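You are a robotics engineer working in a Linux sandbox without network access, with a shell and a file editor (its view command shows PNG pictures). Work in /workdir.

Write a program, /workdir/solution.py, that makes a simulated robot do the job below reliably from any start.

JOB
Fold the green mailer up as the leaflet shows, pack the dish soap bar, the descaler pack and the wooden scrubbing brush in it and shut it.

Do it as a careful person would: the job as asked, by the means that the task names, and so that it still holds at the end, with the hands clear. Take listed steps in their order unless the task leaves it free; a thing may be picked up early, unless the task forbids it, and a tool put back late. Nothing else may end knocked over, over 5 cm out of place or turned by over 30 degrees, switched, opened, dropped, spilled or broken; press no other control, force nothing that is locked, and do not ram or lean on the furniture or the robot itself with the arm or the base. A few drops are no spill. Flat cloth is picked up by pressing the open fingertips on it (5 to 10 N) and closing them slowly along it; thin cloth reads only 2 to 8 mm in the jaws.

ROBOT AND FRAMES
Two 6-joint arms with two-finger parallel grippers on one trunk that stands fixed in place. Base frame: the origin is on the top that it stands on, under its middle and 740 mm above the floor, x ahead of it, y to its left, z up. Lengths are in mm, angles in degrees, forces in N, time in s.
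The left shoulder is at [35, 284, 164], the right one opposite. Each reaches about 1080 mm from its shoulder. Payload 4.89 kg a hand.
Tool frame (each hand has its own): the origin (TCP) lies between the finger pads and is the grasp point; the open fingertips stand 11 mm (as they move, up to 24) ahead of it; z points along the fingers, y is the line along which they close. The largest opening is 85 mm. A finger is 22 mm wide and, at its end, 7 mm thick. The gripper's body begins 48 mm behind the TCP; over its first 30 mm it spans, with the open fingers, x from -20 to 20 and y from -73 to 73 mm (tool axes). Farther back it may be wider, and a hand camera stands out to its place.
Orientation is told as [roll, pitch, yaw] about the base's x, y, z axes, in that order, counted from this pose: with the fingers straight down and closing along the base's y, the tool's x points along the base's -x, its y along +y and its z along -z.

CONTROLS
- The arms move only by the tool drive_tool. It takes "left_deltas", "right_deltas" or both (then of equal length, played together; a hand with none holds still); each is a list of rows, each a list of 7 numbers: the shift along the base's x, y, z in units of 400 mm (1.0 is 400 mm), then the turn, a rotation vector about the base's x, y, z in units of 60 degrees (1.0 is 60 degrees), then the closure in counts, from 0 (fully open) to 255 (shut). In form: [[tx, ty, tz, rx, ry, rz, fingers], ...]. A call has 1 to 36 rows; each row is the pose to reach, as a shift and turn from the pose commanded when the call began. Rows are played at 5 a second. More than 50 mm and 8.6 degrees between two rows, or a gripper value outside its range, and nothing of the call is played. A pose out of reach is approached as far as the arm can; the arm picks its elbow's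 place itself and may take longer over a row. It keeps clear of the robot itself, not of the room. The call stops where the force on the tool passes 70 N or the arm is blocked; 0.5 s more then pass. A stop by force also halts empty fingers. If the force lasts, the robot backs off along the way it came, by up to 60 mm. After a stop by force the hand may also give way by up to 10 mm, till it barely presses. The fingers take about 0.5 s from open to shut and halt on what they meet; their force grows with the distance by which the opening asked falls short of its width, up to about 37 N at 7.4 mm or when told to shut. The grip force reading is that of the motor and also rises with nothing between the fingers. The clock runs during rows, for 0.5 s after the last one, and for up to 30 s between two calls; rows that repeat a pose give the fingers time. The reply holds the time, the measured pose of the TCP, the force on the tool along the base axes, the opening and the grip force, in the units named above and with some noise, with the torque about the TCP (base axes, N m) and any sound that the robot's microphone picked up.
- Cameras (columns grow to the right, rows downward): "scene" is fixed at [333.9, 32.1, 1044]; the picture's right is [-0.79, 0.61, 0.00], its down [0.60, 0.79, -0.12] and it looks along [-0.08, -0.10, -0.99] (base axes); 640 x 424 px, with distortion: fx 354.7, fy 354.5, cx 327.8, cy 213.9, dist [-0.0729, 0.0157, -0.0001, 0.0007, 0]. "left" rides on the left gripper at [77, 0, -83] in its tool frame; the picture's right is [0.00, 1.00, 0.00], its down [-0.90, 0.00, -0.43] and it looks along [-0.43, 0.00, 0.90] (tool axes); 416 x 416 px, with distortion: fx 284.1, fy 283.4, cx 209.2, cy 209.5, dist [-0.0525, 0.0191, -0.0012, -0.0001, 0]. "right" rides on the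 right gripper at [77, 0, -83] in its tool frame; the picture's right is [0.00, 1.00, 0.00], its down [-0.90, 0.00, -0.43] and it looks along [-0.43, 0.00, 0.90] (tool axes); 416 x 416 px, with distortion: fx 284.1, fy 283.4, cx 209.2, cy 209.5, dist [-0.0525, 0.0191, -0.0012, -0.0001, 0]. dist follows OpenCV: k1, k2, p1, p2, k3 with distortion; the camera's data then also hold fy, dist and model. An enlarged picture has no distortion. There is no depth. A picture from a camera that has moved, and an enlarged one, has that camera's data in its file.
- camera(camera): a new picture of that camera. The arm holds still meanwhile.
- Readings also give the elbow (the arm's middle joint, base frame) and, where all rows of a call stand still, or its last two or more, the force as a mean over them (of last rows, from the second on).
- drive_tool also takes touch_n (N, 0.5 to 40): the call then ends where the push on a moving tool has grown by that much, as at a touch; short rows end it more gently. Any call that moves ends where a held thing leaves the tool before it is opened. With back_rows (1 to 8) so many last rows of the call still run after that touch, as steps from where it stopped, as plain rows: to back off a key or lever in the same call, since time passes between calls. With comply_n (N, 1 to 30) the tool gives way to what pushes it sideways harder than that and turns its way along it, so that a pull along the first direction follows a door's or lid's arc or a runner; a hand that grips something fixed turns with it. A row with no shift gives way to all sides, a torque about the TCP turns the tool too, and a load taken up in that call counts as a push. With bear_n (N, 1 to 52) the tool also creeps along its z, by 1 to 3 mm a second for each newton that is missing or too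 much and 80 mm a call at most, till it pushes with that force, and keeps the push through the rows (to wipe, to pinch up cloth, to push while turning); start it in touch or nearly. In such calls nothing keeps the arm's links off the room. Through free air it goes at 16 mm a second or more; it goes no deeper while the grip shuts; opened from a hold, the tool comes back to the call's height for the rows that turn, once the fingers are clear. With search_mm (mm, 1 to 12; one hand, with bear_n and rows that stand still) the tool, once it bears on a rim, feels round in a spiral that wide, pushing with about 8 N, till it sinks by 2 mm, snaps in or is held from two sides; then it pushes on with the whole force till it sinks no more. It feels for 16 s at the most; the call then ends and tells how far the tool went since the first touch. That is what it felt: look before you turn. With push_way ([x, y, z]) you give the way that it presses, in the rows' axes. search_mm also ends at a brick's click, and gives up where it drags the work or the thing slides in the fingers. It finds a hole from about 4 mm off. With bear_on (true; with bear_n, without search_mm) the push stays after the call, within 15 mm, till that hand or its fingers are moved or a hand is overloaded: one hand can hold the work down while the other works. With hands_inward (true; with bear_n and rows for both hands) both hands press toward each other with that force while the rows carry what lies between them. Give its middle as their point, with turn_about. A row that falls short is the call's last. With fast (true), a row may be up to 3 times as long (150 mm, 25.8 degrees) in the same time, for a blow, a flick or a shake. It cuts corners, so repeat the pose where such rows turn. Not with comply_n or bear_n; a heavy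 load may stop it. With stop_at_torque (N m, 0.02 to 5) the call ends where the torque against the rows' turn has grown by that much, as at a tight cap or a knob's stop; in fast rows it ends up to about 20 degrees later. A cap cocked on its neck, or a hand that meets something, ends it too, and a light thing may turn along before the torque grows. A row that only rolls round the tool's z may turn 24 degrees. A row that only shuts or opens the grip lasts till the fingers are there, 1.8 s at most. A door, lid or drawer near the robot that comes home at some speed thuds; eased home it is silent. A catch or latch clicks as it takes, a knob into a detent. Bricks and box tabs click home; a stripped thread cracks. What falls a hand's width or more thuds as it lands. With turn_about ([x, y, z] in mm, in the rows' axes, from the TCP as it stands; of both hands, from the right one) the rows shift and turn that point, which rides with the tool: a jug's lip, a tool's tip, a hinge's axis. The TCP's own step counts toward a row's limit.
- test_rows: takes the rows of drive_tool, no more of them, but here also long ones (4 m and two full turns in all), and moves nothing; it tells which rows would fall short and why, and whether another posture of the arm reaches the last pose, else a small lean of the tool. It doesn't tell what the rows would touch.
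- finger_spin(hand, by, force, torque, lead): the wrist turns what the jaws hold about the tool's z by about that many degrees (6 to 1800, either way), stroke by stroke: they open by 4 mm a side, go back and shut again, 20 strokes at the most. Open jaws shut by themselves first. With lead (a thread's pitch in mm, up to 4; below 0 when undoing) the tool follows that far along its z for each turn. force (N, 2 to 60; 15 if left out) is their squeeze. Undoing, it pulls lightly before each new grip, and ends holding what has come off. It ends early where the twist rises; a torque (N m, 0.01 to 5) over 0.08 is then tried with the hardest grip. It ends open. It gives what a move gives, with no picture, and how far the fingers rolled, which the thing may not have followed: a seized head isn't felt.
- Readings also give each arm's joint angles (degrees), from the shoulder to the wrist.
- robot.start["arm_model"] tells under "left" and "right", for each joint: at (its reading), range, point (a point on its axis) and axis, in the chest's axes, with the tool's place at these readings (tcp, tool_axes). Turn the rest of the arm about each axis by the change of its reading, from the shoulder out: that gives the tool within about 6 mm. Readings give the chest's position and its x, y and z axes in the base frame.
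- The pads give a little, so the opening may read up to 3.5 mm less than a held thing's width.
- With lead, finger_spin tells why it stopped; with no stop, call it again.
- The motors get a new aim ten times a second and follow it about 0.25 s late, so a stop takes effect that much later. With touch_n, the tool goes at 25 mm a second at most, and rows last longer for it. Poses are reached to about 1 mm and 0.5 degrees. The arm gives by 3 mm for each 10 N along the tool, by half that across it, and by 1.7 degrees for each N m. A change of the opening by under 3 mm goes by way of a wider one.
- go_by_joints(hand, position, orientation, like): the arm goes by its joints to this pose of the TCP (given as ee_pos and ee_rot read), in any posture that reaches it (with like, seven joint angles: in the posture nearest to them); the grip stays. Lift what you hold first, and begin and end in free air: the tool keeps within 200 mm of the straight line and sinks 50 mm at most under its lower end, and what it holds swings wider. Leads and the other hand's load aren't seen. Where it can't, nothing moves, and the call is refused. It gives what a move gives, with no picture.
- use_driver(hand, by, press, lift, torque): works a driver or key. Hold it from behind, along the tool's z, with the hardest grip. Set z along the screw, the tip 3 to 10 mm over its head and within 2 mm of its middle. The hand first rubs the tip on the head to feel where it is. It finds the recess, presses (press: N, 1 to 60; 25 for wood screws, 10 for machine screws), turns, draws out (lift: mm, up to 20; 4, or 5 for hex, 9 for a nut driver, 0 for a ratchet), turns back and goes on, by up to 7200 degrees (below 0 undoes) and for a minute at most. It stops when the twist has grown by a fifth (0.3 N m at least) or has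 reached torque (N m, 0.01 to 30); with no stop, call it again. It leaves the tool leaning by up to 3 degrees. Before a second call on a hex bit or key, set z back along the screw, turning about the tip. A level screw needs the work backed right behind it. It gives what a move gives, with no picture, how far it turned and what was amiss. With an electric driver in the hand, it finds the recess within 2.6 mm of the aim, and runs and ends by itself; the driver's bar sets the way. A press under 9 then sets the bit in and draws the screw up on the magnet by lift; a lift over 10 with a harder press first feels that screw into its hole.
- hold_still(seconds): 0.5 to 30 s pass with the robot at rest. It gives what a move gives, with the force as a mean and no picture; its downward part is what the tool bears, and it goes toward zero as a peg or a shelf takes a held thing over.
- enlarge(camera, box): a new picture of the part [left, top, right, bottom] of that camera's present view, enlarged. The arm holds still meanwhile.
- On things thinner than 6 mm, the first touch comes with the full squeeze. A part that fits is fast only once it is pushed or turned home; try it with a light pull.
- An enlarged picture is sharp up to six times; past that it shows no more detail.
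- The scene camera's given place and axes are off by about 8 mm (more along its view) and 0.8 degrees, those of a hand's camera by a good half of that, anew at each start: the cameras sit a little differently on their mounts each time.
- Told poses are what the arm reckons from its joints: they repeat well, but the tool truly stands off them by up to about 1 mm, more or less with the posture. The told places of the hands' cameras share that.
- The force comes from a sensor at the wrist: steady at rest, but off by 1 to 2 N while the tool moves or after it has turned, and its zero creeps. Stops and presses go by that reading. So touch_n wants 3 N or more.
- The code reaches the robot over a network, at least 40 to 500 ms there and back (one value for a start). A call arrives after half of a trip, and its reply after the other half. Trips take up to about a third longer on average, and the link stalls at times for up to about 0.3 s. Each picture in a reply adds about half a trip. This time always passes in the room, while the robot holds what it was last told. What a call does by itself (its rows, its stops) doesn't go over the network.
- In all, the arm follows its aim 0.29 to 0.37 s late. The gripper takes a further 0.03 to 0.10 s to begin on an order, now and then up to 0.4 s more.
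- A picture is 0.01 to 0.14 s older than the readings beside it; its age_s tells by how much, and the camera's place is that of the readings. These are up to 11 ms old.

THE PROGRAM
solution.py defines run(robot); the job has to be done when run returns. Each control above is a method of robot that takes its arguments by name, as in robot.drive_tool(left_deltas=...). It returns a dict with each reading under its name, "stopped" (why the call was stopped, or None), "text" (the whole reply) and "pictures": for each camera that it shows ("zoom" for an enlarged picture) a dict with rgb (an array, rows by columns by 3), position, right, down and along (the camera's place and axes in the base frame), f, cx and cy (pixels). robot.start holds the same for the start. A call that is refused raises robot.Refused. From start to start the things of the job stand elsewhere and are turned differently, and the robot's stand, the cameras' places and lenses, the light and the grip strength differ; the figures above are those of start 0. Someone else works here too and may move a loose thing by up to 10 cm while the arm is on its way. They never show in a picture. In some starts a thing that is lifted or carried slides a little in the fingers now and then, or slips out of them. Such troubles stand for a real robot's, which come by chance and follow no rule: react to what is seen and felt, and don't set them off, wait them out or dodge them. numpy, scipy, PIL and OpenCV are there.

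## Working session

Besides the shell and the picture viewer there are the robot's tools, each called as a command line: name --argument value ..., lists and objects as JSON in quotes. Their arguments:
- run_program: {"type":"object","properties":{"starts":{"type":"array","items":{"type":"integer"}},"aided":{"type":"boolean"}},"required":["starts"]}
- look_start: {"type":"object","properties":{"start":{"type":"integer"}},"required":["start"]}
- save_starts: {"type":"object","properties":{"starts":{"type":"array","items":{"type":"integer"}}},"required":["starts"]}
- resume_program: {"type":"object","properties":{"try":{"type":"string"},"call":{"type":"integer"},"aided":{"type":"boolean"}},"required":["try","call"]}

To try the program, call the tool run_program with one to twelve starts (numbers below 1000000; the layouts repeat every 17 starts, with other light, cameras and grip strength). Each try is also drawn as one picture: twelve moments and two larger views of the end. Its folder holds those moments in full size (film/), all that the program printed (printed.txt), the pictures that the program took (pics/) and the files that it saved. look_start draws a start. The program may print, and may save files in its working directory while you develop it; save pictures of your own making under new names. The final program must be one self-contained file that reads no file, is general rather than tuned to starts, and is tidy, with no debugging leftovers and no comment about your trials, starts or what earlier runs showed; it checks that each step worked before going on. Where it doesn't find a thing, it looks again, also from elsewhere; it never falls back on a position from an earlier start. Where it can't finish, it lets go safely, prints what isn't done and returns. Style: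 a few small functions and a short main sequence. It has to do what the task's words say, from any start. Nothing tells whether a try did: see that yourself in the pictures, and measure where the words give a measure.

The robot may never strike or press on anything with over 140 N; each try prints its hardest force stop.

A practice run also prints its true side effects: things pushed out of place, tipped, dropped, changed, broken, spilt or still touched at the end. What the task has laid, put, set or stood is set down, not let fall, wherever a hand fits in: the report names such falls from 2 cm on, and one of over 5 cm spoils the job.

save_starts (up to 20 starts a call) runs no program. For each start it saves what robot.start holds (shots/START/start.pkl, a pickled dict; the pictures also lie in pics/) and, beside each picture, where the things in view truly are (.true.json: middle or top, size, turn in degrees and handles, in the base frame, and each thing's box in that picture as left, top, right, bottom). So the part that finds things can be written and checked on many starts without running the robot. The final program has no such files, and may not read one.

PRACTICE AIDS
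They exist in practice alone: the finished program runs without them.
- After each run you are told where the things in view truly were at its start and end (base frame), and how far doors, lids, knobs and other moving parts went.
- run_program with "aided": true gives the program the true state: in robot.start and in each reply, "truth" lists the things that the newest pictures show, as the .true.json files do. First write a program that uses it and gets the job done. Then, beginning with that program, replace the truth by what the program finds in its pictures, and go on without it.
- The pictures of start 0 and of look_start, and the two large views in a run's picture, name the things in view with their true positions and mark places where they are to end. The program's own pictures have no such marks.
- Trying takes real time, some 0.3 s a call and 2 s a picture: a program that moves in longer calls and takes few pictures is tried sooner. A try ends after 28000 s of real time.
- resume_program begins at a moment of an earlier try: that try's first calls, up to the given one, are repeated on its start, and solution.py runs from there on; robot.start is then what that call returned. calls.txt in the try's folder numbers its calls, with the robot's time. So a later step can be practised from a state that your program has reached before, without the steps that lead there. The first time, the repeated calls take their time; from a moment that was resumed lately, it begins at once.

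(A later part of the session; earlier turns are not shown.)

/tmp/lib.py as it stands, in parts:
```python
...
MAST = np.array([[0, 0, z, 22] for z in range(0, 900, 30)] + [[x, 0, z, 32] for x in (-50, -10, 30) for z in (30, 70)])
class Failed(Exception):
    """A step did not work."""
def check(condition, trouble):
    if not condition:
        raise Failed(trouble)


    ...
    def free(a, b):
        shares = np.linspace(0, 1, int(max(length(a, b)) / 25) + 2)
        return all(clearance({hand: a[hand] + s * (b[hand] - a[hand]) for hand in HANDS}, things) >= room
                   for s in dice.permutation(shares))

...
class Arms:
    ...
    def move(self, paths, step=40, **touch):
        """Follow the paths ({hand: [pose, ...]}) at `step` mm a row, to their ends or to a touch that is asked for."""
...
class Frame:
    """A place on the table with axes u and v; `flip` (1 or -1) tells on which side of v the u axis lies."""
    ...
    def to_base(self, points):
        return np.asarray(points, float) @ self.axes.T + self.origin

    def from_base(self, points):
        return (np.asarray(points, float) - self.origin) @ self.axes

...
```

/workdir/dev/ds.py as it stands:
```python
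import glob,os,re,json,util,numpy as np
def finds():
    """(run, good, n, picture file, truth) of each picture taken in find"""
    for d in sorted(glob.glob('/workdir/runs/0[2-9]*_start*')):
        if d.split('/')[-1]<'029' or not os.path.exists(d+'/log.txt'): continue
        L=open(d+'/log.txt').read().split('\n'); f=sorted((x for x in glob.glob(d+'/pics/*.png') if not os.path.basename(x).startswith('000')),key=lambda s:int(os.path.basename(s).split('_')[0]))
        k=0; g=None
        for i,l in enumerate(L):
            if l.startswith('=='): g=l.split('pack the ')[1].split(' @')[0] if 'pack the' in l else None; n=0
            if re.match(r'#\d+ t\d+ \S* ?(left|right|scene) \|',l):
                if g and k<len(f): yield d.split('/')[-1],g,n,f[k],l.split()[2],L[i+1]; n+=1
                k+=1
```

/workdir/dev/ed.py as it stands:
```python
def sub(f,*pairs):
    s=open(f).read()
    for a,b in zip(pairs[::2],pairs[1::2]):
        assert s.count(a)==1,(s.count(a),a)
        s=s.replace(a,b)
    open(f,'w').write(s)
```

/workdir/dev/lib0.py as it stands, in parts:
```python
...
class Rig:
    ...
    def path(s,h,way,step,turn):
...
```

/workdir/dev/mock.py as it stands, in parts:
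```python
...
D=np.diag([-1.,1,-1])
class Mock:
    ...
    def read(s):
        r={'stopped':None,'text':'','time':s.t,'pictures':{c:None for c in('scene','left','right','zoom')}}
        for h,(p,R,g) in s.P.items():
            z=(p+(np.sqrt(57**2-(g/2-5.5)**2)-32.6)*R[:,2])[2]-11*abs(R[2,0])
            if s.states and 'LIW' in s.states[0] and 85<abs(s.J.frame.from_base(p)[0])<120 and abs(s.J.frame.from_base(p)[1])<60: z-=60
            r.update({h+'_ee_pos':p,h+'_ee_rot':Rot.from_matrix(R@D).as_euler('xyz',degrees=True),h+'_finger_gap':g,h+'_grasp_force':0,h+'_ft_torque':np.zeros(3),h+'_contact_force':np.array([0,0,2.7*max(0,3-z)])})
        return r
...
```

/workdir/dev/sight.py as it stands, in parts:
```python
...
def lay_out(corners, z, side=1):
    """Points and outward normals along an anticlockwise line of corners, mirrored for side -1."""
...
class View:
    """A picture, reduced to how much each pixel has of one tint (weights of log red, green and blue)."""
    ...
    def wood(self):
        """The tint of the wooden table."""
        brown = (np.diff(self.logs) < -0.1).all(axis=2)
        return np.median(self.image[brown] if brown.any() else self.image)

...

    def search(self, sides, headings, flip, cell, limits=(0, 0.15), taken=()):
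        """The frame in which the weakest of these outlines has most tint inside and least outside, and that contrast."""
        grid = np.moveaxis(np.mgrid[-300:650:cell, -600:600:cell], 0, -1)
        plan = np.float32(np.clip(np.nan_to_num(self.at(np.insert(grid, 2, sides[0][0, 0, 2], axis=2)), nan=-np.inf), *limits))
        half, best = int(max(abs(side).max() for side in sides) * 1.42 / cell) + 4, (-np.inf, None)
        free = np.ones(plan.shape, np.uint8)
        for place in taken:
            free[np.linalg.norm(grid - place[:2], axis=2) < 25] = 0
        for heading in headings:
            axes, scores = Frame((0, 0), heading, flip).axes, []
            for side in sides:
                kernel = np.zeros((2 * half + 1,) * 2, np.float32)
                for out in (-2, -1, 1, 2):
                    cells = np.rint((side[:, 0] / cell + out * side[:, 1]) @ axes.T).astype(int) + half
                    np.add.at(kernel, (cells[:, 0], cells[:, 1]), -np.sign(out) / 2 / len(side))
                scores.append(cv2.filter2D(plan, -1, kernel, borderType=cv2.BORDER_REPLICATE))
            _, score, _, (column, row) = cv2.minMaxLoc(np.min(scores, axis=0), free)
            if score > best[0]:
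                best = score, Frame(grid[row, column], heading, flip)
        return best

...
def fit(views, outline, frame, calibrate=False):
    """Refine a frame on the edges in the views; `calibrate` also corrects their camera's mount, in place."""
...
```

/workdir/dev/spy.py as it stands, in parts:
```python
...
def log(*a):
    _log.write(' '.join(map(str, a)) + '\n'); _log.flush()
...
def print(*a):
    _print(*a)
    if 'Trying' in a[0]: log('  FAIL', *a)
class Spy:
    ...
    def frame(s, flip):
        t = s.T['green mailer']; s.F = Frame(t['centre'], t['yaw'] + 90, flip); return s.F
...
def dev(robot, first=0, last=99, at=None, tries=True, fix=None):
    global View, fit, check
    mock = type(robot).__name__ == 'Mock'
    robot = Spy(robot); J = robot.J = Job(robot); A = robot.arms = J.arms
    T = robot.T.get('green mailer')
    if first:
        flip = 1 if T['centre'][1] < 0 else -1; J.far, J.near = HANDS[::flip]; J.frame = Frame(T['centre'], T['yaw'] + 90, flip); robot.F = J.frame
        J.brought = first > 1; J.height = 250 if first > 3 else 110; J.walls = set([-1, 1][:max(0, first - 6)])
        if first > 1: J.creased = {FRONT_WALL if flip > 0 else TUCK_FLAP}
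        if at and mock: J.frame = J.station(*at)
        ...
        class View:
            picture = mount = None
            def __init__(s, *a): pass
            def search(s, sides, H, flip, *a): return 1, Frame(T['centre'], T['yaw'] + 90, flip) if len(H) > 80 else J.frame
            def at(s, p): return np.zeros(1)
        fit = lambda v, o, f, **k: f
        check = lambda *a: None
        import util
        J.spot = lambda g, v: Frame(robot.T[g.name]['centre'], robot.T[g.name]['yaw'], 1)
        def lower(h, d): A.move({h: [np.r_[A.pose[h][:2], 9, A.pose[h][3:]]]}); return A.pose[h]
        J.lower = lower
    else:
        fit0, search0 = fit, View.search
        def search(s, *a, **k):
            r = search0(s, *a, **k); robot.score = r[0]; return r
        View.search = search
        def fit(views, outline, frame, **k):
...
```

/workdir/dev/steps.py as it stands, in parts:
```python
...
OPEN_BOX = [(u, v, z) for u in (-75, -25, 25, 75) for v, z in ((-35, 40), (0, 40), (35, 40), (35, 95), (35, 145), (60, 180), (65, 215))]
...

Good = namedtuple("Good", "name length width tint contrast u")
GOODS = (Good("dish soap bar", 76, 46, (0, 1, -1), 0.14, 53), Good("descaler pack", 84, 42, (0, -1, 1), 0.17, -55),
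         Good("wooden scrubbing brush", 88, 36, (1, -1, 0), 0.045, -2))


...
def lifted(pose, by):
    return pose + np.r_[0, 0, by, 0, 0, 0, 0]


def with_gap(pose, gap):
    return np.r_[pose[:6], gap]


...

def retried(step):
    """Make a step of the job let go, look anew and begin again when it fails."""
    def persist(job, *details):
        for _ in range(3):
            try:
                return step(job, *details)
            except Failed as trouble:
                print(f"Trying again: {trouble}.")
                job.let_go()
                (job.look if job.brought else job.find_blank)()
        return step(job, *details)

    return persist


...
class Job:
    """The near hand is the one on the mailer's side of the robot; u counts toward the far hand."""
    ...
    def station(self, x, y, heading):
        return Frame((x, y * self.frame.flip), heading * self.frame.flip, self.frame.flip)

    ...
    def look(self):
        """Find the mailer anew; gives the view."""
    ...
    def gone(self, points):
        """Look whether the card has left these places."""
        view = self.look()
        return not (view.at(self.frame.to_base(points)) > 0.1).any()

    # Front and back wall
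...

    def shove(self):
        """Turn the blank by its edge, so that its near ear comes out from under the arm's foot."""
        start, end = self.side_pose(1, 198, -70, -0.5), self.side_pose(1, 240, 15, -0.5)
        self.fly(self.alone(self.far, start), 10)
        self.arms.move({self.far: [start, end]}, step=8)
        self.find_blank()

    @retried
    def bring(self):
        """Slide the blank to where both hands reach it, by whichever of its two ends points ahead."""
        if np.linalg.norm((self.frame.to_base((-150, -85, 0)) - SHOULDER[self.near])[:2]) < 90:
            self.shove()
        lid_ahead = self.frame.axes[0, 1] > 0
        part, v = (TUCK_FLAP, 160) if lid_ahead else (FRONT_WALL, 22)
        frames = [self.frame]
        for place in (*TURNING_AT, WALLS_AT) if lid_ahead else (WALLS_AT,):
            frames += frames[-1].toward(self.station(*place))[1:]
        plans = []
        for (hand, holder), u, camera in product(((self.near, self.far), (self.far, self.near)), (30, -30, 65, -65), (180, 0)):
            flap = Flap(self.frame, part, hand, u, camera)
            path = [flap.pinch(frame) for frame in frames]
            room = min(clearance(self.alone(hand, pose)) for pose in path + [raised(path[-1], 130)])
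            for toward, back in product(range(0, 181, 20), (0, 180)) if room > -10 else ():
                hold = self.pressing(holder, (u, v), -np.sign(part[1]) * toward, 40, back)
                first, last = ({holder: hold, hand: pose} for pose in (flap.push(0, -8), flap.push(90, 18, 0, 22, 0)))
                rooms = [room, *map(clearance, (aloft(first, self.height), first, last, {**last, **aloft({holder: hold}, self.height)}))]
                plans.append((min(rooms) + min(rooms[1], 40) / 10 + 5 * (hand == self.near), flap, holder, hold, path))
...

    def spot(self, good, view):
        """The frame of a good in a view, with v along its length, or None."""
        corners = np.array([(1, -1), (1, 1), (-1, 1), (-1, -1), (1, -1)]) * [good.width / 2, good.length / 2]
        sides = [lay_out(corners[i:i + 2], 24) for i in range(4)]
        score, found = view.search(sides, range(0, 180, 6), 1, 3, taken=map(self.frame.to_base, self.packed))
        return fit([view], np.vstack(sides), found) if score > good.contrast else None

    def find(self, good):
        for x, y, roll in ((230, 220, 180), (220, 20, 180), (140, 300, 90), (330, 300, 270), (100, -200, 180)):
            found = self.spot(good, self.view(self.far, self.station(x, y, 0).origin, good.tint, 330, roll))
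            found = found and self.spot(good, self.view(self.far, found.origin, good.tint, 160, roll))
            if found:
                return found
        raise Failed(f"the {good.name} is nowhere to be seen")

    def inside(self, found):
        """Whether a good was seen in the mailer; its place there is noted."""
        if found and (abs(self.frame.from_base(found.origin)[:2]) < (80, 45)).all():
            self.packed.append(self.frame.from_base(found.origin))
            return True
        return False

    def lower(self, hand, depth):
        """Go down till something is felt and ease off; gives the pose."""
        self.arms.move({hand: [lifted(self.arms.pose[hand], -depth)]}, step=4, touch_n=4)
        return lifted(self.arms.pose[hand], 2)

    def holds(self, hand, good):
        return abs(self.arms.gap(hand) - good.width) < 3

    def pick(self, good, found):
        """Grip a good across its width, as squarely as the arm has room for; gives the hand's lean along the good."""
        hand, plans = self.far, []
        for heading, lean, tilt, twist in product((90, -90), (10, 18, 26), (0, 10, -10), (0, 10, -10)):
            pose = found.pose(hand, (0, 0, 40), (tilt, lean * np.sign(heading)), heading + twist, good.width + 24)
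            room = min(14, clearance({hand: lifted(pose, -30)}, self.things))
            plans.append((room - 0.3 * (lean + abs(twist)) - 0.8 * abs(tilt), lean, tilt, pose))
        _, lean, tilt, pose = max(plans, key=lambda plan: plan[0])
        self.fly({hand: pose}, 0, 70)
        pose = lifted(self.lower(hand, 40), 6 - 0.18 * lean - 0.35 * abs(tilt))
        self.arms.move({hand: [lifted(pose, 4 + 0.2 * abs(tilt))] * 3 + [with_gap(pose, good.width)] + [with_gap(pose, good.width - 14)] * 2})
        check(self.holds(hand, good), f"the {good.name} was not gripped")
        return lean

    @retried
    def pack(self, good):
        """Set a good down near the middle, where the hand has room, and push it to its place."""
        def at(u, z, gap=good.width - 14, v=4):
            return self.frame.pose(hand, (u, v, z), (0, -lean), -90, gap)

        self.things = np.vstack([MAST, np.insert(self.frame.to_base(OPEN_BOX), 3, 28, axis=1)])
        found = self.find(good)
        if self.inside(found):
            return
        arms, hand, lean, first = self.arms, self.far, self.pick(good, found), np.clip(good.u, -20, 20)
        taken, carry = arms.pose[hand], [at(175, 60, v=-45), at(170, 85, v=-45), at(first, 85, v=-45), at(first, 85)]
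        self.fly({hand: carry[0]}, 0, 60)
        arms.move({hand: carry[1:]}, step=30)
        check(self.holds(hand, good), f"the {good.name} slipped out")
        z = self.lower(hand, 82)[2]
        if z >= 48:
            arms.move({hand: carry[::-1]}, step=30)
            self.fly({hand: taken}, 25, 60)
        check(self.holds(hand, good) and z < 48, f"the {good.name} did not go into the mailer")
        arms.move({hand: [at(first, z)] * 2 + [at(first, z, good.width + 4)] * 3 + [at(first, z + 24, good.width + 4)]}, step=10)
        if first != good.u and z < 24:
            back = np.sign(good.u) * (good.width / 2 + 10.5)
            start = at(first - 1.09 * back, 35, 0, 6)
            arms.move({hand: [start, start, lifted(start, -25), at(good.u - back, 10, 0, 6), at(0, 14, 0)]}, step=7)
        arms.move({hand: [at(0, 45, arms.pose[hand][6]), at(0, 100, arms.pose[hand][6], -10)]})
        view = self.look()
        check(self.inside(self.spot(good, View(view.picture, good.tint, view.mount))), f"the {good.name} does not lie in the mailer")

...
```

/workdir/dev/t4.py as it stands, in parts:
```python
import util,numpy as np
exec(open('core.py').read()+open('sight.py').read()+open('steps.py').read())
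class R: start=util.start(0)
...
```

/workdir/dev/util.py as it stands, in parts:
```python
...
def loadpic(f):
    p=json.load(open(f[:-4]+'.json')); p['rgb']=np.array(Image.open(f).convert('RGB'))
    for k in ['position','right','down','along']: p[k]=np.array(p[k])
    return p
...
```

```bash
cd /workdir/dev; python - <<'E'
from ed import sub
sub('sight.py',
'''limits=(0, 0.15), taken=()):''','''limits=(0, 0.15), allowed=None):''',
'''        grid = np.moveaxis(np.mgrid[-300:650:cell, -600:600:cell], 0, -1)
        plan = np.float32(np.clip(np.nan_to_num(self.at(np.insert(grid, 2, sides[0][0, 0, 2], axis=2)), nan=-np.inf), *limits))
''','''        grid = np.insert(np.moveaxis(np.mgrid[-300:650:cell, -600:600:cell], 0, -1), 2, sides[0][0, 0, 2], axis=2)
        plan = np.float32(np.clip(np.nan_to_num(self.at(grid), nan=-9), *limits))
''',
'''        free = np.ones(plan.shape, np.uint8)
        for place in taken:
            free[np.linalg.norm(grid - place[:2], axis=2) < 25] = 0
''','''        free = np.uint8(allowed(grid)) if allowed else None
''')
sub('steps.py',
'''Good = namedtuple("Good", "name length width tint contrast u")
GOODS = (Good("dish soap bar", 76, 46, (0, 1, -1), 0.14, 53), Good("descaler pack", 84, 42, (0, -1, 1), 0.17, -55),
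         Good("wooden scrubbing brush", 88, 36, (1, -1, 0), 0.045, -2))
''','''# A good stands out from the table where its tint passes the wood's by these levels; u is its place in the mailer.
Good = namedtuple("Good", "name length width thickness tint levels u")
GOODS = (Good("dish soap bar", 76, 46, 18, (0, 1, -1), (0.1, 0.4), 53),
         Good("descaler pack", 84, 42, 17, (-0.15, -0.85, 1), (0.2, 0.53), -55),
         Good("wooden scrubbing brush", 88, 36, 19, (1, -1.25, 0.25), (0.01, 0.11), -2))
''',
'''        """The frame of a good in a view, with v along its length, or None."""
        corners = np.array([(1, -1), (1, 1), (-1, 1), (-1, -1), (1, -1)]) * [good.width / 2, good.length / 2]
        sides = [lay_out(corners[i:i + 2], 24) for i in range(4)]
        score, found = view.search(sides, range(0, 180, 6), 1, 3, taken=map(self.frame.to_base, self.packed))
        return fit([view], np.vstack(sides), found) if score > good.contrast else None
''','''        """The frame of a good in a view, flat or on its side, with v along its length; or None."""
        zones = ((lambda places: ~self.within(places), view.wood() + np.array(good.levels), 0.4 * np.ptp(good.levels)),
                 (self.vacant, (-9, 9), 0.14))
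        for width, (zone, limits, contrast) in product((good.width, good.thickness), zones):
            corners = np.array([(1, -1), (1, 1), (-1, 1), (-1, -1), (1, -1)]) * [width / 2, good.length / 2]
            sides = [lay_out(corners[i:i + 2], 24 + good.width - width) for i in range(4)]
            score, found = view.search(sides, range(0, 180, 6), 1, 3, limits, zone)
            if score > contrast:
                return fit([view], np.vstack(sides), found) if width == good.width else found
        return None
''',
'''    def spot(self, good, view):
''','''    def within(self, places):
        return (abs(self.frame.from_base(places)[..., :2]) < (85, 55)).all(axis=-1)

    def vacant(self, places):
        """Which places lie in the mailer, away from the goods that are packed."""
        apart = [np.linalg.norm((self.frame.from_base(places) - taken)[..., :2], axis=-1) > 25 for taken in self.packed]
        return np.all([self.within(places), *apart], axis=0)

    def spot(self, good, view):
''',
'''        if found and (abs(self.frame.from_base(found.origin)[:2]) < (80, 45)).all():''','''        if found and self.within(found.origin):''',
'''        """Grip a good across its width, as squarely as the arm has room for; gives the hand's lean along the good."""''',
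'''        """Grip a good crosswise, as squarely as the arm has room for; gives the good as it is held and the hand's lean."""''',
'''        self.arms.move({hand: [lifted(pose, 4 + 0.2 * abs(tilt))] * 3 + [with_gap(pose, good.width)] + [with_gap(pose, good.width - 14)] * 2})
        check(self.holds(hand, good), f"the {good.name} was not gripped")
        return lean
''','''        self.arms.move({hand: [lifted(pose, 4 + 0.2 * abs(tilt))]})
        for held in (good, good._replace(width=good.thickness)):
            self.arms.move({hand: [with_gap(pose, held.width)] + [with_gap(pose, held.width - 14)] * 2})
            if self.holds(hand, held):
                return held, lean
        raise Failed(f"the {good.name} was not gripped")
''',
'''    @retried
    def pack(self, good):
        """Set a good down near the middle, where the hand has room, and push it to its place."""
''','''    def put(self, good, lean):
        """Set a good down near the middle, where the hand has room, and push it to its place."""
''',
'''        self.things = np.vstack([MAST, np.insert(self.frame.to_base(OPEN_BOX), 3, 28, axis=1)])
        found = self.find(good)
        if self.inside(found):
            return
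        arms, hand, lean, first = self.arms, self.far, self.pick(good, found), np.clip(good.u, -20, 20)
''','''        arms, hand, first = self.arms, self.far, np.clip(good.u, -20, 20)
''',
'''        view = self.look()
        check(self.inside(self.spot(good, View(view.picture, good.tint, view.mount))), f"the {good.name} does not lie in the mailer")
''','''
    @retried
    def pack(self, good):
        self.things = np.vstack([MAST, np.insert(self.frame.to_base(OPEN_BOX), 3, 28, axis=1)])
        found = self.find(good)
        if not self.within(found.origin):
            self.put(*self.pick(good, found))
            view = self.look()
            found = self.spot(good, View(view.picture, good.tint, view.mount))
            check(found and self.within(found.origin), f"the {good.name} does not lie in the mailer")
        self.packed.append(self.frame.from_base(found.origin))
''',
'''    def inside(self, found):
        """Whether a good was seen in the mailer; its place there is noted."""
        if found and self.within(found.origin):
            self.packed.append(self.frame.from_base(found.origin))
            return True
        return False

''','')
E
cat core.py sight.py steps.py main.py > /tmp/lib.py; cat > t11.py <<'E'
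import sys; sys.path.insert(0,'/tmp')
import ds,util,re,numpy as np, lib, cv2, pickle, os
cv2.setNumThreads(1)
np.set_printoptions(precision=3,suppress=True,linewidth=200)
G={g.name:g for g in lib.GOODS}; D={}; sc=[]
s0=lib.View.search
def search(s,*a): r=s0(s,*a); sc.append(round(r[0],3)); return r
lib.View.search=search
num=lambda s:[float(x.replace(',','.')) for x in re.findall(r'-?\d+,\d*',s)]
for k,(r,g,n,f,w,s) in enumerate(ds.finds()):
    if r[:3]<'033' or (r=='033_start10' and n>9) or k%2!=int(sys.argv[1]): continue
    L=open(f'/workdir/runs/{r}/log.txt').read().split('pack the '+g)[0].split('\n'); M=num([l for l in L if 'SEE mailer' in l][-1])
    J=lib.Job.__new__(lib.Job); J.frame=lib.Frame(M[1:3],M[3],1 if M[2]<0 else -1); J.packed=[np.array([x.u,3,0]) for x in lib.GOODS[:lib.GOODS.index(G[g])]]
    m=num(s); ok='SEE' in s and 'mailer' not in s and not(len(m)>5 and abs(m[4])+abs(m[5])>15)
    V=lib.View(util.loadpic(f),G[g].tint,np.zeros(6)); sc.clear(); F=J.spot(G[g],V)
    if ok and F and np.hypot(*(F.origin[:2]-m[1:3]))<12 and len(sc)==1: D.setdefault((g,'out'),[]).append(sc[-1])
    elif 'look' in w and F and len(sc)==2: D.setdefault((g,'box'),[]).append(sc[-1]); D.setdefault((g,'false'),[]).append(sc[0])
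    else: print(r[2:3],r[9:],g.split()[-1],n,w[-4:],'OK'*ok,sc,F and np.int32(F.origin[:2]))
    if g[0]=='w' and 'find' in w:
        J.packed=[np.array([x.u,3,0]) for x in lib.GOODS[:2]]
        for o in lib.GOODS[:2]:
            sc.clear(); F=J.spot(o,lib.View(V.picture,o.tint,np.zeros(6)))
            for i,x in enumerate(sc): D.setdefault((o.name,f'absent{i}'),[]).append(x)
for k in sorted(D): print(k,len(D[k]),np.percentile(D[k],[0,50,100]))
E
python t11.py 0 > /tmp/a.txt &  python t11.py 1; wait; cat /tmp/a.txt
```

```text
3 10 bar 2 look  [0.194] [284  68]
3 10 pack 4 find  [0.044, 0.262] [ 261 -124]
3 10 pack 6 find  [0.051, 0.0, 0.041, 0.0] None
3 10 pack 8 find  [0.025, 0.132, 0.028, 0.137] None
4 10 bar 2 look  [0.173] [285  66]
4 10 pack 3 find  [0.041, 0.415] [ 280 -102]
4 10 pack 5 find OK [0.026, 0.334] [ 227 -114]
4 11 bar 2 look  [0.008, 0.04, 0.017, 0.064] None
4 11 pack 2 look  [0.182] [232 161]
4 2229 brush 2 look  [0.074] [ 201 -203]
5 1702 brush 3 find  [0.024, 0.178] [243  77]
5 1702 brush 5 look  [0.033, 0.101, 0.064] [ 231 -117]
5 1702 brush 7 find  [0.004, 0.158] [199  34]
5 1702 brush 9 find  [0.006, 0.076, 0.009, 0.121] None
5 1702 brush 11 find  [0.025, 0.164] [242  82]
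5 1702 brush 13 find  [0.028, 0.064, 0.072] [ 237 -129]
5 5114 pack 2 look  [0.066, 0.038, 0.038, 0.063] None
('descaler pack', 'absent0') 29 [0.    0.037 0.079]
('descaler pack', 'absent1') 29 [0.    0.108 0.439]
('descaler pack', 'absent2') 15 [0.    0.018 0.046]
('descaler pack', 'absent3') 15 [0.    0.    0.293]
('descaler pack', 'box') 11 [0.156 0.22  0.298]
('descaler pack', 'false') 11 [0.053 0.064 0.08 ]
('descaler pack', 'out') 27 [0.199 0.294 0.318]
('dish soap bar', 'absent0') 29 [0.    0.003 0.017]
('dish soap bar', 'absent1') 29 [0.    0.339 0.636]
('dish soap bar', 'absent2') 13 [0.    0.002 0.018]
('dish soap bar', 'absent3') 13 [0.    0.    0.101]
('dish soap bar', 'box') 12 [0.253 0.317 0.468]
('dish soap bar', 'false') 12 [0.002 0.008 0.014]
('dish soap bar', 'out') 29 [0.149 0.241 0.283]
('wooden scrubbing brush', 'box') 11 [0.269 0.488 0.591]
('wooden scrubbing brush', 'false') 11 [0.005 0.008 0.009]
('wooden scrubbing brush', 'out') 24 [0.072 0.088 0.096]
3 10 pack 3 find  [0.041, 0.392] [ 265 -116]
3 10 pack 5 find  [0.074, 0.0, 0.079, 0.0] None
3 10 pack 7 find OK [0.056, 0.182] [ 268 -119]
3 11 bar 2 look  [0.011, 0.033, 0.026, 0.063] None
3 11 pack 2 look  [0.181] [232 161]
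4 10 bar 5 look  [0.11, 0.046, 0.087, 0.052] None
4 10 pack 4 find OK [0.034, 0.193] [ 226 -112]
5 1702 bar 0 find OK [0.165] [ 124 -260]
5 1702 brush 2 look  [0.033, 0.082, 0.064] [ 231 -117]
5 1702 brush 4 find  [0.004, 0.16] [204  32]
5 1702 brush 6 find  [0.025, 0.305] [257 123]
5 1702 brush 8 find  [0.03, 0.065, 0.073] [ 237 -129]
5 1702 brush 10 look  [0.031, 0.088, 0.058] [ 231 -117]
5 1702 brush 12 find  [0.003, 0.138, 0.006, 0.224] [264 153]
5 1702 brush 14 find  [0.008, 0.09, 0.012, 0.098] None
('descaler pack', 'absent0') 29 [0.    0.033 0.079]
('descaler pack', 'absent1') 29 [0.    0.346 0.622]
('descaler pack', 'absent2') 13 [0.    0.032 0.053]
('descaler pack', 'absent3') 13 [0.    0.    0.234]
('descaler pack', 'box') 14 [0.159 0.225 0.325]
('descaler pack', 'false') 14 [0.056 0.068 0.083]
('descaler pack', 'out') 27 [0.206 0.291 0.314]
('dish soap bar', 'absent0') 29 [0.    0.002 0.018]
('dish soap bar', 'absent1') 29 [0.    0.27  0.657]
('dish soap bar', 'absent2') 12 [0.    0.002 0.016]
('dish soap bar', 'absent3') 12 [0.    0.    0.382]
('dish soap bar', 'box') 12 [0.184 0.343 0.417]
('dish soap bar', 'false') 12 [0.003 0.009 0.024]
('dish soap bar', 'out') 28 [0.171 0.242 0.292]
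('wooden scrubbing brush', 'box') 11 [0.149 0.508 0.606]
('wooden scrubbing brush', 'false') 11 [0.005 0.007 0.011]
('wooden scrubbing brush', 'out') 24 [0.076 0.09  0.098]
```

```bash
cd /workdir/dev; python - <<'E'
import re
s=open('steps.py').read()
a=s.index('    def within(self, places):'); b=s.index('    def lower(self, hand, depth):')
s=s[:a]+'''    def outside(self, places):
        return (abs(self.frame.from_base(places)[..., :2]) > (85, 48)).any(axis=-1)

    def find(self, good):
        """Look for a good on the table, from afar and then from close by; gives its frame or None."""
        def seen(target, height, roll):
            view = self.view(self.far, target.origin, good.tint, height, roll)
            return spot(good, view, self.outside, view.wood() + np.array(good.levels), 0.4 * np.ptp(good.levels))

        for x, y, roll in ((230, 220, 180), (220, 20, 180), (140, 300, 90), (330, 300, 270), (100, -200, 180)):
            found = seen(self.station(x, y, 0), 330, roll)
            found = found and seen(found, 160, roll)
            if found:
                return found
        return None

    def is_packed(self, good):
        """Look whether a good lies in the mailer, beside those packed before; its place there is noted."""
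        def vacant(places):
            apart = [np.linalg.norm((self.frame.from_base(places) - taken)[..., :2], axis=-1) > 25 for taken in self.packed]
            return np.all([~self.outside(places), *apart], axis=0)

        view = self.look()
        found = spot(good, View(view.picture, good.tint, view.mount), vacant, (-1, 1), 0.1)
        self.packed += [self.frame.from_base(found.origin)] if found else []
        return bool(found)

'''+s[b:]
a=s.index('        if not self.within(found.origin):'); b=s.index('    # Lid\n')
s=s[:a]+'''        if found:
            self.put(*self.pick(good, found))
        check(self.is_packed(good), f"the {good.name} is not seen in the mailer")

'''+s[b:]
s=s.replace('(-0.15, -0.85, 1), (0.2, 0.53)','(0, -1, 1), (0.15, 0.45)').replace('(0.1, 0.4), 53','(0.05, 0.33), 53')
s=s.replace('''def retried(step):''','''def spot(good, view, zone, limits, contrast):
    """The frame of a good in a zone of a view, flat or on its side, with v along its length; or None."""
    for width in (good.width, good.thickness):
        corners = np.array([(1, -1), (1, 1), (-1, 1), (-1, -1), (1, -1)]) * [width / 2, good.length / 2]
        sides = [lay_out(corners[i:i + 2], 24 + (good.width - width) / 2) for i in range(4)]
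        score, found = view.search(sides, range(0, 180, 6), 1, 3, limits, zone)
        if score > contrast:
            return fit([view], np.vstack(sides), found) if width == good.width else found
    return None


def retried(step):''')
open('steps.py','w').write(s)
from ed import sub
sub('spy.py','global View, fit, check','global View, fit, check, spot','J.spot = lambda g, v:','spot = lambda g, *a:',"            def at(s, p)","            def wood(s): return 0\n            def at(s, p)")
E
cat core.py sight.py steps.py main.py > /tmp/lib.py; cat > t11.py <<'E'
import sys; sys.path.insert(0,'/tmp')
import ds,util,re,numpy as np, lib, cv2, pickle, os
cv2.setNumThreads(1)
np.set_printoptions(precision=3,suppress=True,linewidth=200)
G={g.name:g for g in lib.GOODS}; D={}; sc=[]
s0=lib.View.search
def search(s,*a): r=s0(s,*a); sc.append(round(r[0],3)); return r
lib.View.search=search
num=lambda s:[float(x.replace(',','.')) for x in re.findall(r'-?\d+,\d*',s)]
def out(J,g,p): V=lib.View(p,g.tint,np.zeros(6)); sc.clear(); return lib.spot(g,V,J.outside,V.wood()+np.array(g.levels),.4*np.ptp(g.levels))
for k,(r,g,n,f,w,s) in enumerate(ds.finds()):
    if r[:3]<'030' or (r=='033_start10' and n>9): continue
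    L=open(f'/workdir/runs/{r}/log.txt').read().split('pack the '+g)[0].split('\n'); M=num([l for l in L if 'SEE mailer' in l][-1])
    J=lib.Job.__new__(lib.Job); J.frame=lib.Frame(M[1:3],M[3],1 if M[2]<0 else -1); J.packed=[np.array([x.u,3,0]) for x in lib.GOODS[:lib.GOODS.index(G[g])]]
    m=num(s); ok='SEE' in s and 'mailer' not in s and not(len(m)>5 and abs(m[4])+abs(m[5])>15); p=util.loadpic(f)
    if 'look' in w: sc.clear(); J.look=lambda:lib.View(p,(1,0,0),np.zeros(6)); F=J.is_packed(G[g]) and lib.Frame(J.packed[-1],0,1)
    else: F=out(J,G[g],p)
    if ok and F and np.hypot(*(F.origin[:2]-m[1:3]))<14 and len(sc)==1: D.setdefault((g,'out'),[]).append(sc[-1])
    elif 'look' in w and F and len(sc)==1 and abs(F.origin[0]-G[g].u)<15: D.setdefault((g,'box'),[]).append(sc[-1])
    else: print(r[2:3],r[9:],g.split()[-1],n,w[-4:],'OK'*ok,sc,F and np.int32(F.origin[:2]))
    if g[0]=='w':
        for o in lib.GOODS[:2]: out(J,o,p); D.setdefault((o.name,'absent'),[]).append(max(sc))
for k in sorted(D): print(k,len(D[k]),np.percentile(D[k],[0,50,100]))
E
(./b.sh f1 0 2 | grep -E "t=|pack|Error|roll_in" > /tmp/a.txt 2>&1 &); python t11.py; cat /tmp/a.txt
```

```text
Still running in the background as job /tmp/bash_jobs.1000/fe70c936caad (pid 10292).
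```

```bash
cat /tmp/bash_jobs.1000/fe70c936caad/stdout | tail -60; cat /tmp/bash_jobs.1000/fe70c936caad/rc; tail -30 /tmp/a.txt
```

```text
not done: pack the dish soap bar the dish soap bar was not gripped
0 t=579 {'hold_down:530<ears:659': (3, 'left mast'), 'ears:660': (8, 'left mast')}
   roll_in:702<side_wall:725 r:wrist/TF5
not done: pack the dish soap bar the dish soap bar was not gripped
2 t=565 {'hold_down:530<ears:659': (3, 'right mast'), 'ears:660': (8, 'right mast')}
   roll_in:702<side_wall:725 l:wrist/TF5cat: /tmp/bash_jobs.1000/fe70c936caad/rc: No such file or directory
```

```bash
cd /workdir/dev; wc core.py sight.py steps.py main.py spy.py; cat core.py; cat main.py
```

```text
  248  1524 11481 core.py
   98   743  5584 sight.py
  561  3943 30763 steps.py
   36   193  1674 main.py
  100   712  6093 spy.py
 1043  7115 55595 total
import re
from collections import namedtuple
from contextlib import suppress
from itertools import chain, product

import cv2
import numpy as np
from scipy.ndimage import map_coordinates
from scipy.optimize import least_squares
from scipy.spatial.distance import cdist
from scipy.spatial.transform import Rotation

HANDS = ("left", "right")
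SHOULDER = {"left": np.array([60.0, 420.0, 164.0]), "right": np.array([60.0, -420.0, 164.0])}
SIDE = {"left": 1, "right": -1}
X, Y, Z = np.eye(3)
MAST = np.array([[0, 0, z, 22] for z in range(0, 900, 30)] + [[x, 0, z, 32] for x in (-50, -10, 30) for z in (30, 70)])


class Failed(Exception):
    """A step did not work."""


def check(condition, trouble):
    if not condition:
        raise Failed(trouble)


def turn(axis, degrees):
    return Rotation.from_rotvec(np.radians(degrees) * np.asarray(axis, float)).as_matrix()


def way(degrees):
    return np.array([np.cos(np.radians(degrees)), np.sin(np.radians(degrees))])


def bearing(vector):
    return np.degrees(np.arctan2(vector[1], vector[0]))


def wrap(degrees, period=360):
    return (degrees + period / 2) % period - period / 2


# A hand's pose is [x, y, z, lean_x, lean_y, heading, gap]: the point between the fingertips, the
# degrees that the wrist leans toward x and y, the direction of the camera's side, and the opening.

def tool_frame(pose):
    """The TCP and the tool's axes for a pose."""
    axes = turn([-pose[4], pose[3], 0], 1) @ turn(Z, pose[5]) @ np.diag([1.0, -1, -1])
    tip_ahead = np.sqrt(57 ** 2 - (max(pose[6], 0) / 2 - 5.5) ** 2) - 32.6
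    return pose[:3] - tip_ahead * axes[:, 2], axes


def arm_swing(hand, pose):
    """The direction in which the arm points for a pose."""
    tcp, axes = tool_frame(pose)
    reach = (tcp - 242 * axes[:, 2] - SHOULDER[hand])[:2]
    return bearing(reach) + SIDE[hand] * np.degrees(np.arcsin(134 / max(np.hypot(*reach), 134)))


def unwound(hand, pose):
    """The same pose with its heading counted from the wrist's stop, so that no turn passes the stop."""
    pose = np.array(pose, float)
    stop = arm_swing(hand, pose)
    pose[5] = stop + (pose[5] - stop) % 360
    return pose


def arm_balls(hand, pose):
    """Balls [x, y, z, radius] that cover the arm's root, forearm and hand, and the room that its joints have left."""
    tcp, axes = tool_frame(pose)
    base, z = SHOULDER[hand], axes[:, 2]
    wrist = tcp - 242 * z
    swing = arm_swing(hand, pose)
    out, side = np.append(way(swing), 0), np.append(way(swing - 90 * SIDE[hand]), 0)
    link = np.cross(side, z) * SIDE[hand]
    link /= np.linalg.norm(link)
    span = wrist - 100 * link - 134 * side - base
    length = np.linalg.norm(span)
    rise = np.arctan2(span[2], span @ out) + np.arccos(np.clip((425 ** 2 + length ** 2 - 392 ** 2) / (850 * length), -1, 1))
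    elbow = base + 425 * (out * np.cos(rise) + Z * np.sin(rise))

    def rod(a, b, radius, count=6):
        return np.c_[np.linspace(a, b, count), np.full(count, radius)]

    def tool(x, y, behind):
        return tcp + axes @ [x, y, -behind]

    root = [rod(base - 110 * Z, base + 20 * Z, 72), rod(base + 38 * side, base + 158 * side, 72),
            rod(base + 138 * side, elbow + 138 * side, 52, 10)]
    fingers = [rod(tool(0, s * (pose[6] / 2 + 15), 28), tool(0, s * y, behind), 13, 4)
               for s in (-1, 1) for y, behind in ((pose[6] / 2, -12), (58, 70))]
    end = [rod(base + span - 13 * side, wrist - 100 * link, 45), rod(wrist - 100 * link, wrist + 10 * link, 42),
           rod(wrist - 20 * z, tool(0, 0, 95), 40), rod(tool(-38, 0, 100), tool(80, 0, 98), 22), *fingers]
    roll = 175 - np.degrees(np.arccos(np.clip(-link @ axes[:, 0], -1, 1)))
    room = min(3 * roll, length - 150, 810 - length, np.hypot(*(wrist - base)[:2]) - 137)
    return np.vstack(root), rod(elbow, base + span, 40, 10), np.vstack(end), room


def clearance(poses, things=MAST):
    """Roughly the least room in mm between the arms, their own roots and the things (as balls) at these poses."""
    def apart(a, b):
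        return (cdist(a[:, :3], b[:, :3]) - a[:, 3:] - b[:, 3]).min()

    rooms, arms = [], []
    for hand, pose in poses.items():
        root, forearm, end, room = arm_balls(hand, pose)
        rooms += [room, apart(root, end) - 10, apart(np.vstack([forearm, end]), things)]
        arms.append(np.vstack([root, forearm + [0, 0, 0, 18], end]))
    return min(rooms + [apart(*arms)] if len(arms) == 2 else rooms)


def detour(starts, ends, things):
    """A list of poses for both hands, from the starts to the ends, that keeps clear of the robot and the things."""
    def stops(hand):
        plain = [(starts[hand] + ends[hand]) / 2, starts[hand], ends[hand]]
        places = [(x, SIDE[hand] * y) for x, y in ((200, 120), (290, 170), (370, 260), (430, 370), (300, 0), (420, 80))]
        return plain + [np.r_[place, plain[0][2] + 20, 0, 0, plain[0][5:]] for place in places] if hand in moving else plain[:1]

    def length(a, b):
        return [np.linalg.norm((b[hand] - a[hand]) * [1, 1, 1, 5, 5, 2, 0]) for hand in HANDS]

    def free(a, b):
        shares = np.linspace(0, 1, int(max(length(a, b)) / 25) + 2)
        return all(clearance({hand: a[hand] + s * (b[hand] - a[hand]) for hand in HANDS}, things) >= room
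                   for s in dice.permutation(shares))

    def near(poses):
        return {hand: pose + (hand in moving) * dice.uniform([-99, -99, 0, -25, -25, -30, 0], [99, 99, 60, 25, 25, 30, 0])
                for hand, pose in poses.items()}

    moving, dice = [hand for hand in HANDS if not np.array_equal(starts[hand], ends[hand])], np.random.default_rng(0)
    vias = [dict(zip(HANDS, pair)) for pair in product(*map(stops, HANDS))]
    vias.sort(key=lambda via: np.linalg.norm(length(starts, via)) + np.linalg.norm(length(via, ends)))
    for room in (20, 8, 0):
        room, trees = min(room, clearance(starts, things) - 3, clearance(ends, things) - 3), ([[starts]], [[ends]])
        for via in chain(vias, (near(tree[dice.integers(len(tree))][-1]) for tree in trees * 150)):
            links = [next((path + [via] for path in tree[:1] + tree[1:][-6:] if free(path[-1], via)), None) for tree in trees]
            if all(links):
                return links[0] + links[1][-2::-1]
            for tree, link in zip(trees, links):
                tree += [link] if link else []
    raise Failed("the hands have no clear way to their places")


class Arms:
    """Moves both hands through lists of poses and keeps the latest readings."""

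    def __init__(self, robot):
        self.robot, self.reading = robot, robot.start
        self.pose, self.aim, self.clicks = {}, {}, 0
        for hand in HANDS:
            self.adopt(hand, min(85.0, self.gap(hand)))

    def gap(self, hand):
        return self.reading[hand + "_finger_gap"]

    def force(self, hand):
        return np.array(self.reading[hand + "_contact_force"], float)

    def measured(self, hand):
        axes = Rotation.from_euler("xyz", self.reading[hand + "_ee_rot"], degrees=True).as_matrix()
        return np.array(self.reading[hand + "_ee_pos"], float), axes @ np.diag([-1.0, 1, -1])

    def adopt(self, hand, gap):
        """Take the measured pose as the commanded one."""
        tcp, axes = self.aim[hand] = self.measured(hand)
        up = -axes[:, 2]
        lean = way(bearing(up)) * np.degrees(np.arccos(np.clip(up[2], -1, 1)))
        heading = bearing(turn([lean[1], -lean[0], 0], 1) @ axes[:, 0])
        pose = np.array([0, 0, 0, *lean, heading, gap])
        pose[:3] = tcp - tool_frame(pose)[0]
        self.pose[hand] = unwound(hand, pose)

    def spread(self, paths, step):
        """Cut the paths into rows; the hands pass their n-th poses together."""
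        rows = {hand: [self.pose[hand]] for hand in paths}
        for i in range(max(map(len, paths.values()))):
            legs = {hand: path[min(i, len(path) - 1)] - rows[hand][-1] for hand, path in paths.items()}
            for leg in legs.values():
                leg[5] = wrap(leg[5])
            count = max(max(np.linalg.norm(leg[:3]) / step, np.linalg.norm(leg[3:6]) / 7.0) for leg in legs.values())
            count = max(1, int(np.ceil(count - 1e-6)))
            for hand, leg in legs.items():
                rows[hand] += [rows[hand][-1] + leg * (k + 1) / count for k in range(count)]
        return {hand: poses[1:] for hand, poses in rows.items()}

    def row(self, hand, pose):
        (tcp, axes), (tcp0, axes0) = tool_frame(pose), self.aim[hand]
        spin = np.degrees(Rotation.from_matrix(axes @ axes0.T).as_rotvec())
        return [float(x) for x in (*(tcp - tcp0) / 400, *spin / 60, np.clip(255 - 3 * pose[6], 0, 255))]

    def move(self, paths, step=40, **touch):
        """Follow the paths ({hand: [pose, ...]}) at `step` mm a row, to their ends or to a touch that is asked for."""
        rows, meant = self.spread(paths, step), dict(self.pose)
        for _ in range(12):
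            part = {hand: poses[:36] for hand, poses in rows.items()}
            deltas = {hand + "_deltas": [self.row(hand, p) for p in poses] for hand, poses in part.items()}
            self.reading = self.robot.drive_tool(**deltas, **touch)
            self.clicks += self.reading["text"].count("click")
            stop = self.reading["stopped"] or ""
            short = [hand for hand in part if f"{hand} hand out of reach" in self.reading["text"]]
            for hand, poses in part.items():
                self.pose[hand], self.aim[hand] = poses[-1], tool_frame(poses[-1])
            for hand in HANDS if stop else short:
                self.adopt(hand, self.pose[hand][6])
            parted = re.search(r"row (\d+).*left the tool", stop)
            if stop and touch:
                return
            if short or stop and not parted:
                break
            rows = {hand: poses[int(parted[1]) - 1 if parted else 36:] for hand, poses in rows.items()}
            if parted:  # Card that slides off a finger ends the call and relaxes both hands.
                rows = self.spread({hand: rows.get(hand, [meant[hand]]) for hand in HANDS}, step)
            elif not any(rows.values()):
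                return
        raise Failed("a hand was held up on its way")

    def wait(self, seconds):
        self.reading = self.robot.hold_still(seconds=seconds)

    def picture(self, camera):
        return self.robot.camera(camera=camera)["pictures"][camera]


class Frame:
    """A place on the table with axes u and v; `flip` (1 or -1) tells on which side of v the u axis lies."""

    def __init__(self, origin, v_heading, flip):
        self.origin, self.v_heading, self.flip = np.array([*origin[:2], 0.0]), v_heading, flip
        self.axes = np.array([[*way(v_heading - 90 * flip), 0], [*way(v_heading), 0], Z]).T

    def to_base(self, points):
        return np.asarray(points, float) @ self.axes.T + self.origin

    def from_base(self, points):
        return (np.asarray(points, float) - self.origin) @ self.axes

    def toward(self, goal):
        """Frames on the way from this one to the goal."""
        spin = wrap(goal.v_heading - self.v_heading)
        return [Frame(self.origin + s * (goal.origin - self.origin), self.v_heading + s * spin, self.flip)
                for s in np.linspace(0, 1, int(abs(spin) / 5) + 2)]

    def pose(self, hand, tip, lean=(0, 0), heading=0, gap=0):
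        flat = self.axes[:2, :2]
        return unwound(hand, [*self.to_base(tip), *flat @ lean, bearing(flat @ way(heading)), gap])

    def let_go(self):
        """Set down what is carried, open the fingers and draw both hands back."""
        arms = self.arms
        for hand in HANDS:
            with suppress(Failed):
                carrying = arms.gap(hand) > max(20, arms.pose[hand][6] + 6)
                pose = self.lower(hand, arms.pose[hand][2]) if carrying else arms.pose[hand]
                pose = with_gap(pose, min(85, arms.gap(hand) + (6 if carrying else 20)))
                arms.move({hand: [pose] * 3 + [lifted(pose, 30)]}, step=10)
        self.fly({hand: self.rest(hand) for hand in HANDS})


def plan(job):
    return [("find the mailer", job.find_blank), ("bring it within reach", job.bring),
            ("fold up the front wall", job.front_wall), ("fold up the back wall", job.back_wall),
            ("turn in the far ears", job.ears, 1), ("turn in the near ears", job.ears, -1),
            ("roll in the near side wall", job.side_wall, -1), ("roll in the far side wall", job.side_wall, 1),
            ("fold the near wing", job.wing, -1), ("fold the far wing", job.wing, 1),
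            *((f"pack the {good.name}", job.pack, good) for good in GOODS),
            ("fold the tuck flap", job.crease_tuck), ("shut the lid", job.shut)]


def run(robot):
    job = Job(robot)
    steps = plan(job)
    try:
        while steps:
            _, step, *details = steps[0]
            step(*details)
            steps.pop(0)
        print("The mailer is folded, packed and shut.")
    except (Failed, robot.Refused) as trouble:
        print(f"Stopped: {trouble}. Not done: {', '.join(step[0] for step in steps)}.")
    with suppress(Failed, robot.Refused):
        job.let_go()
```

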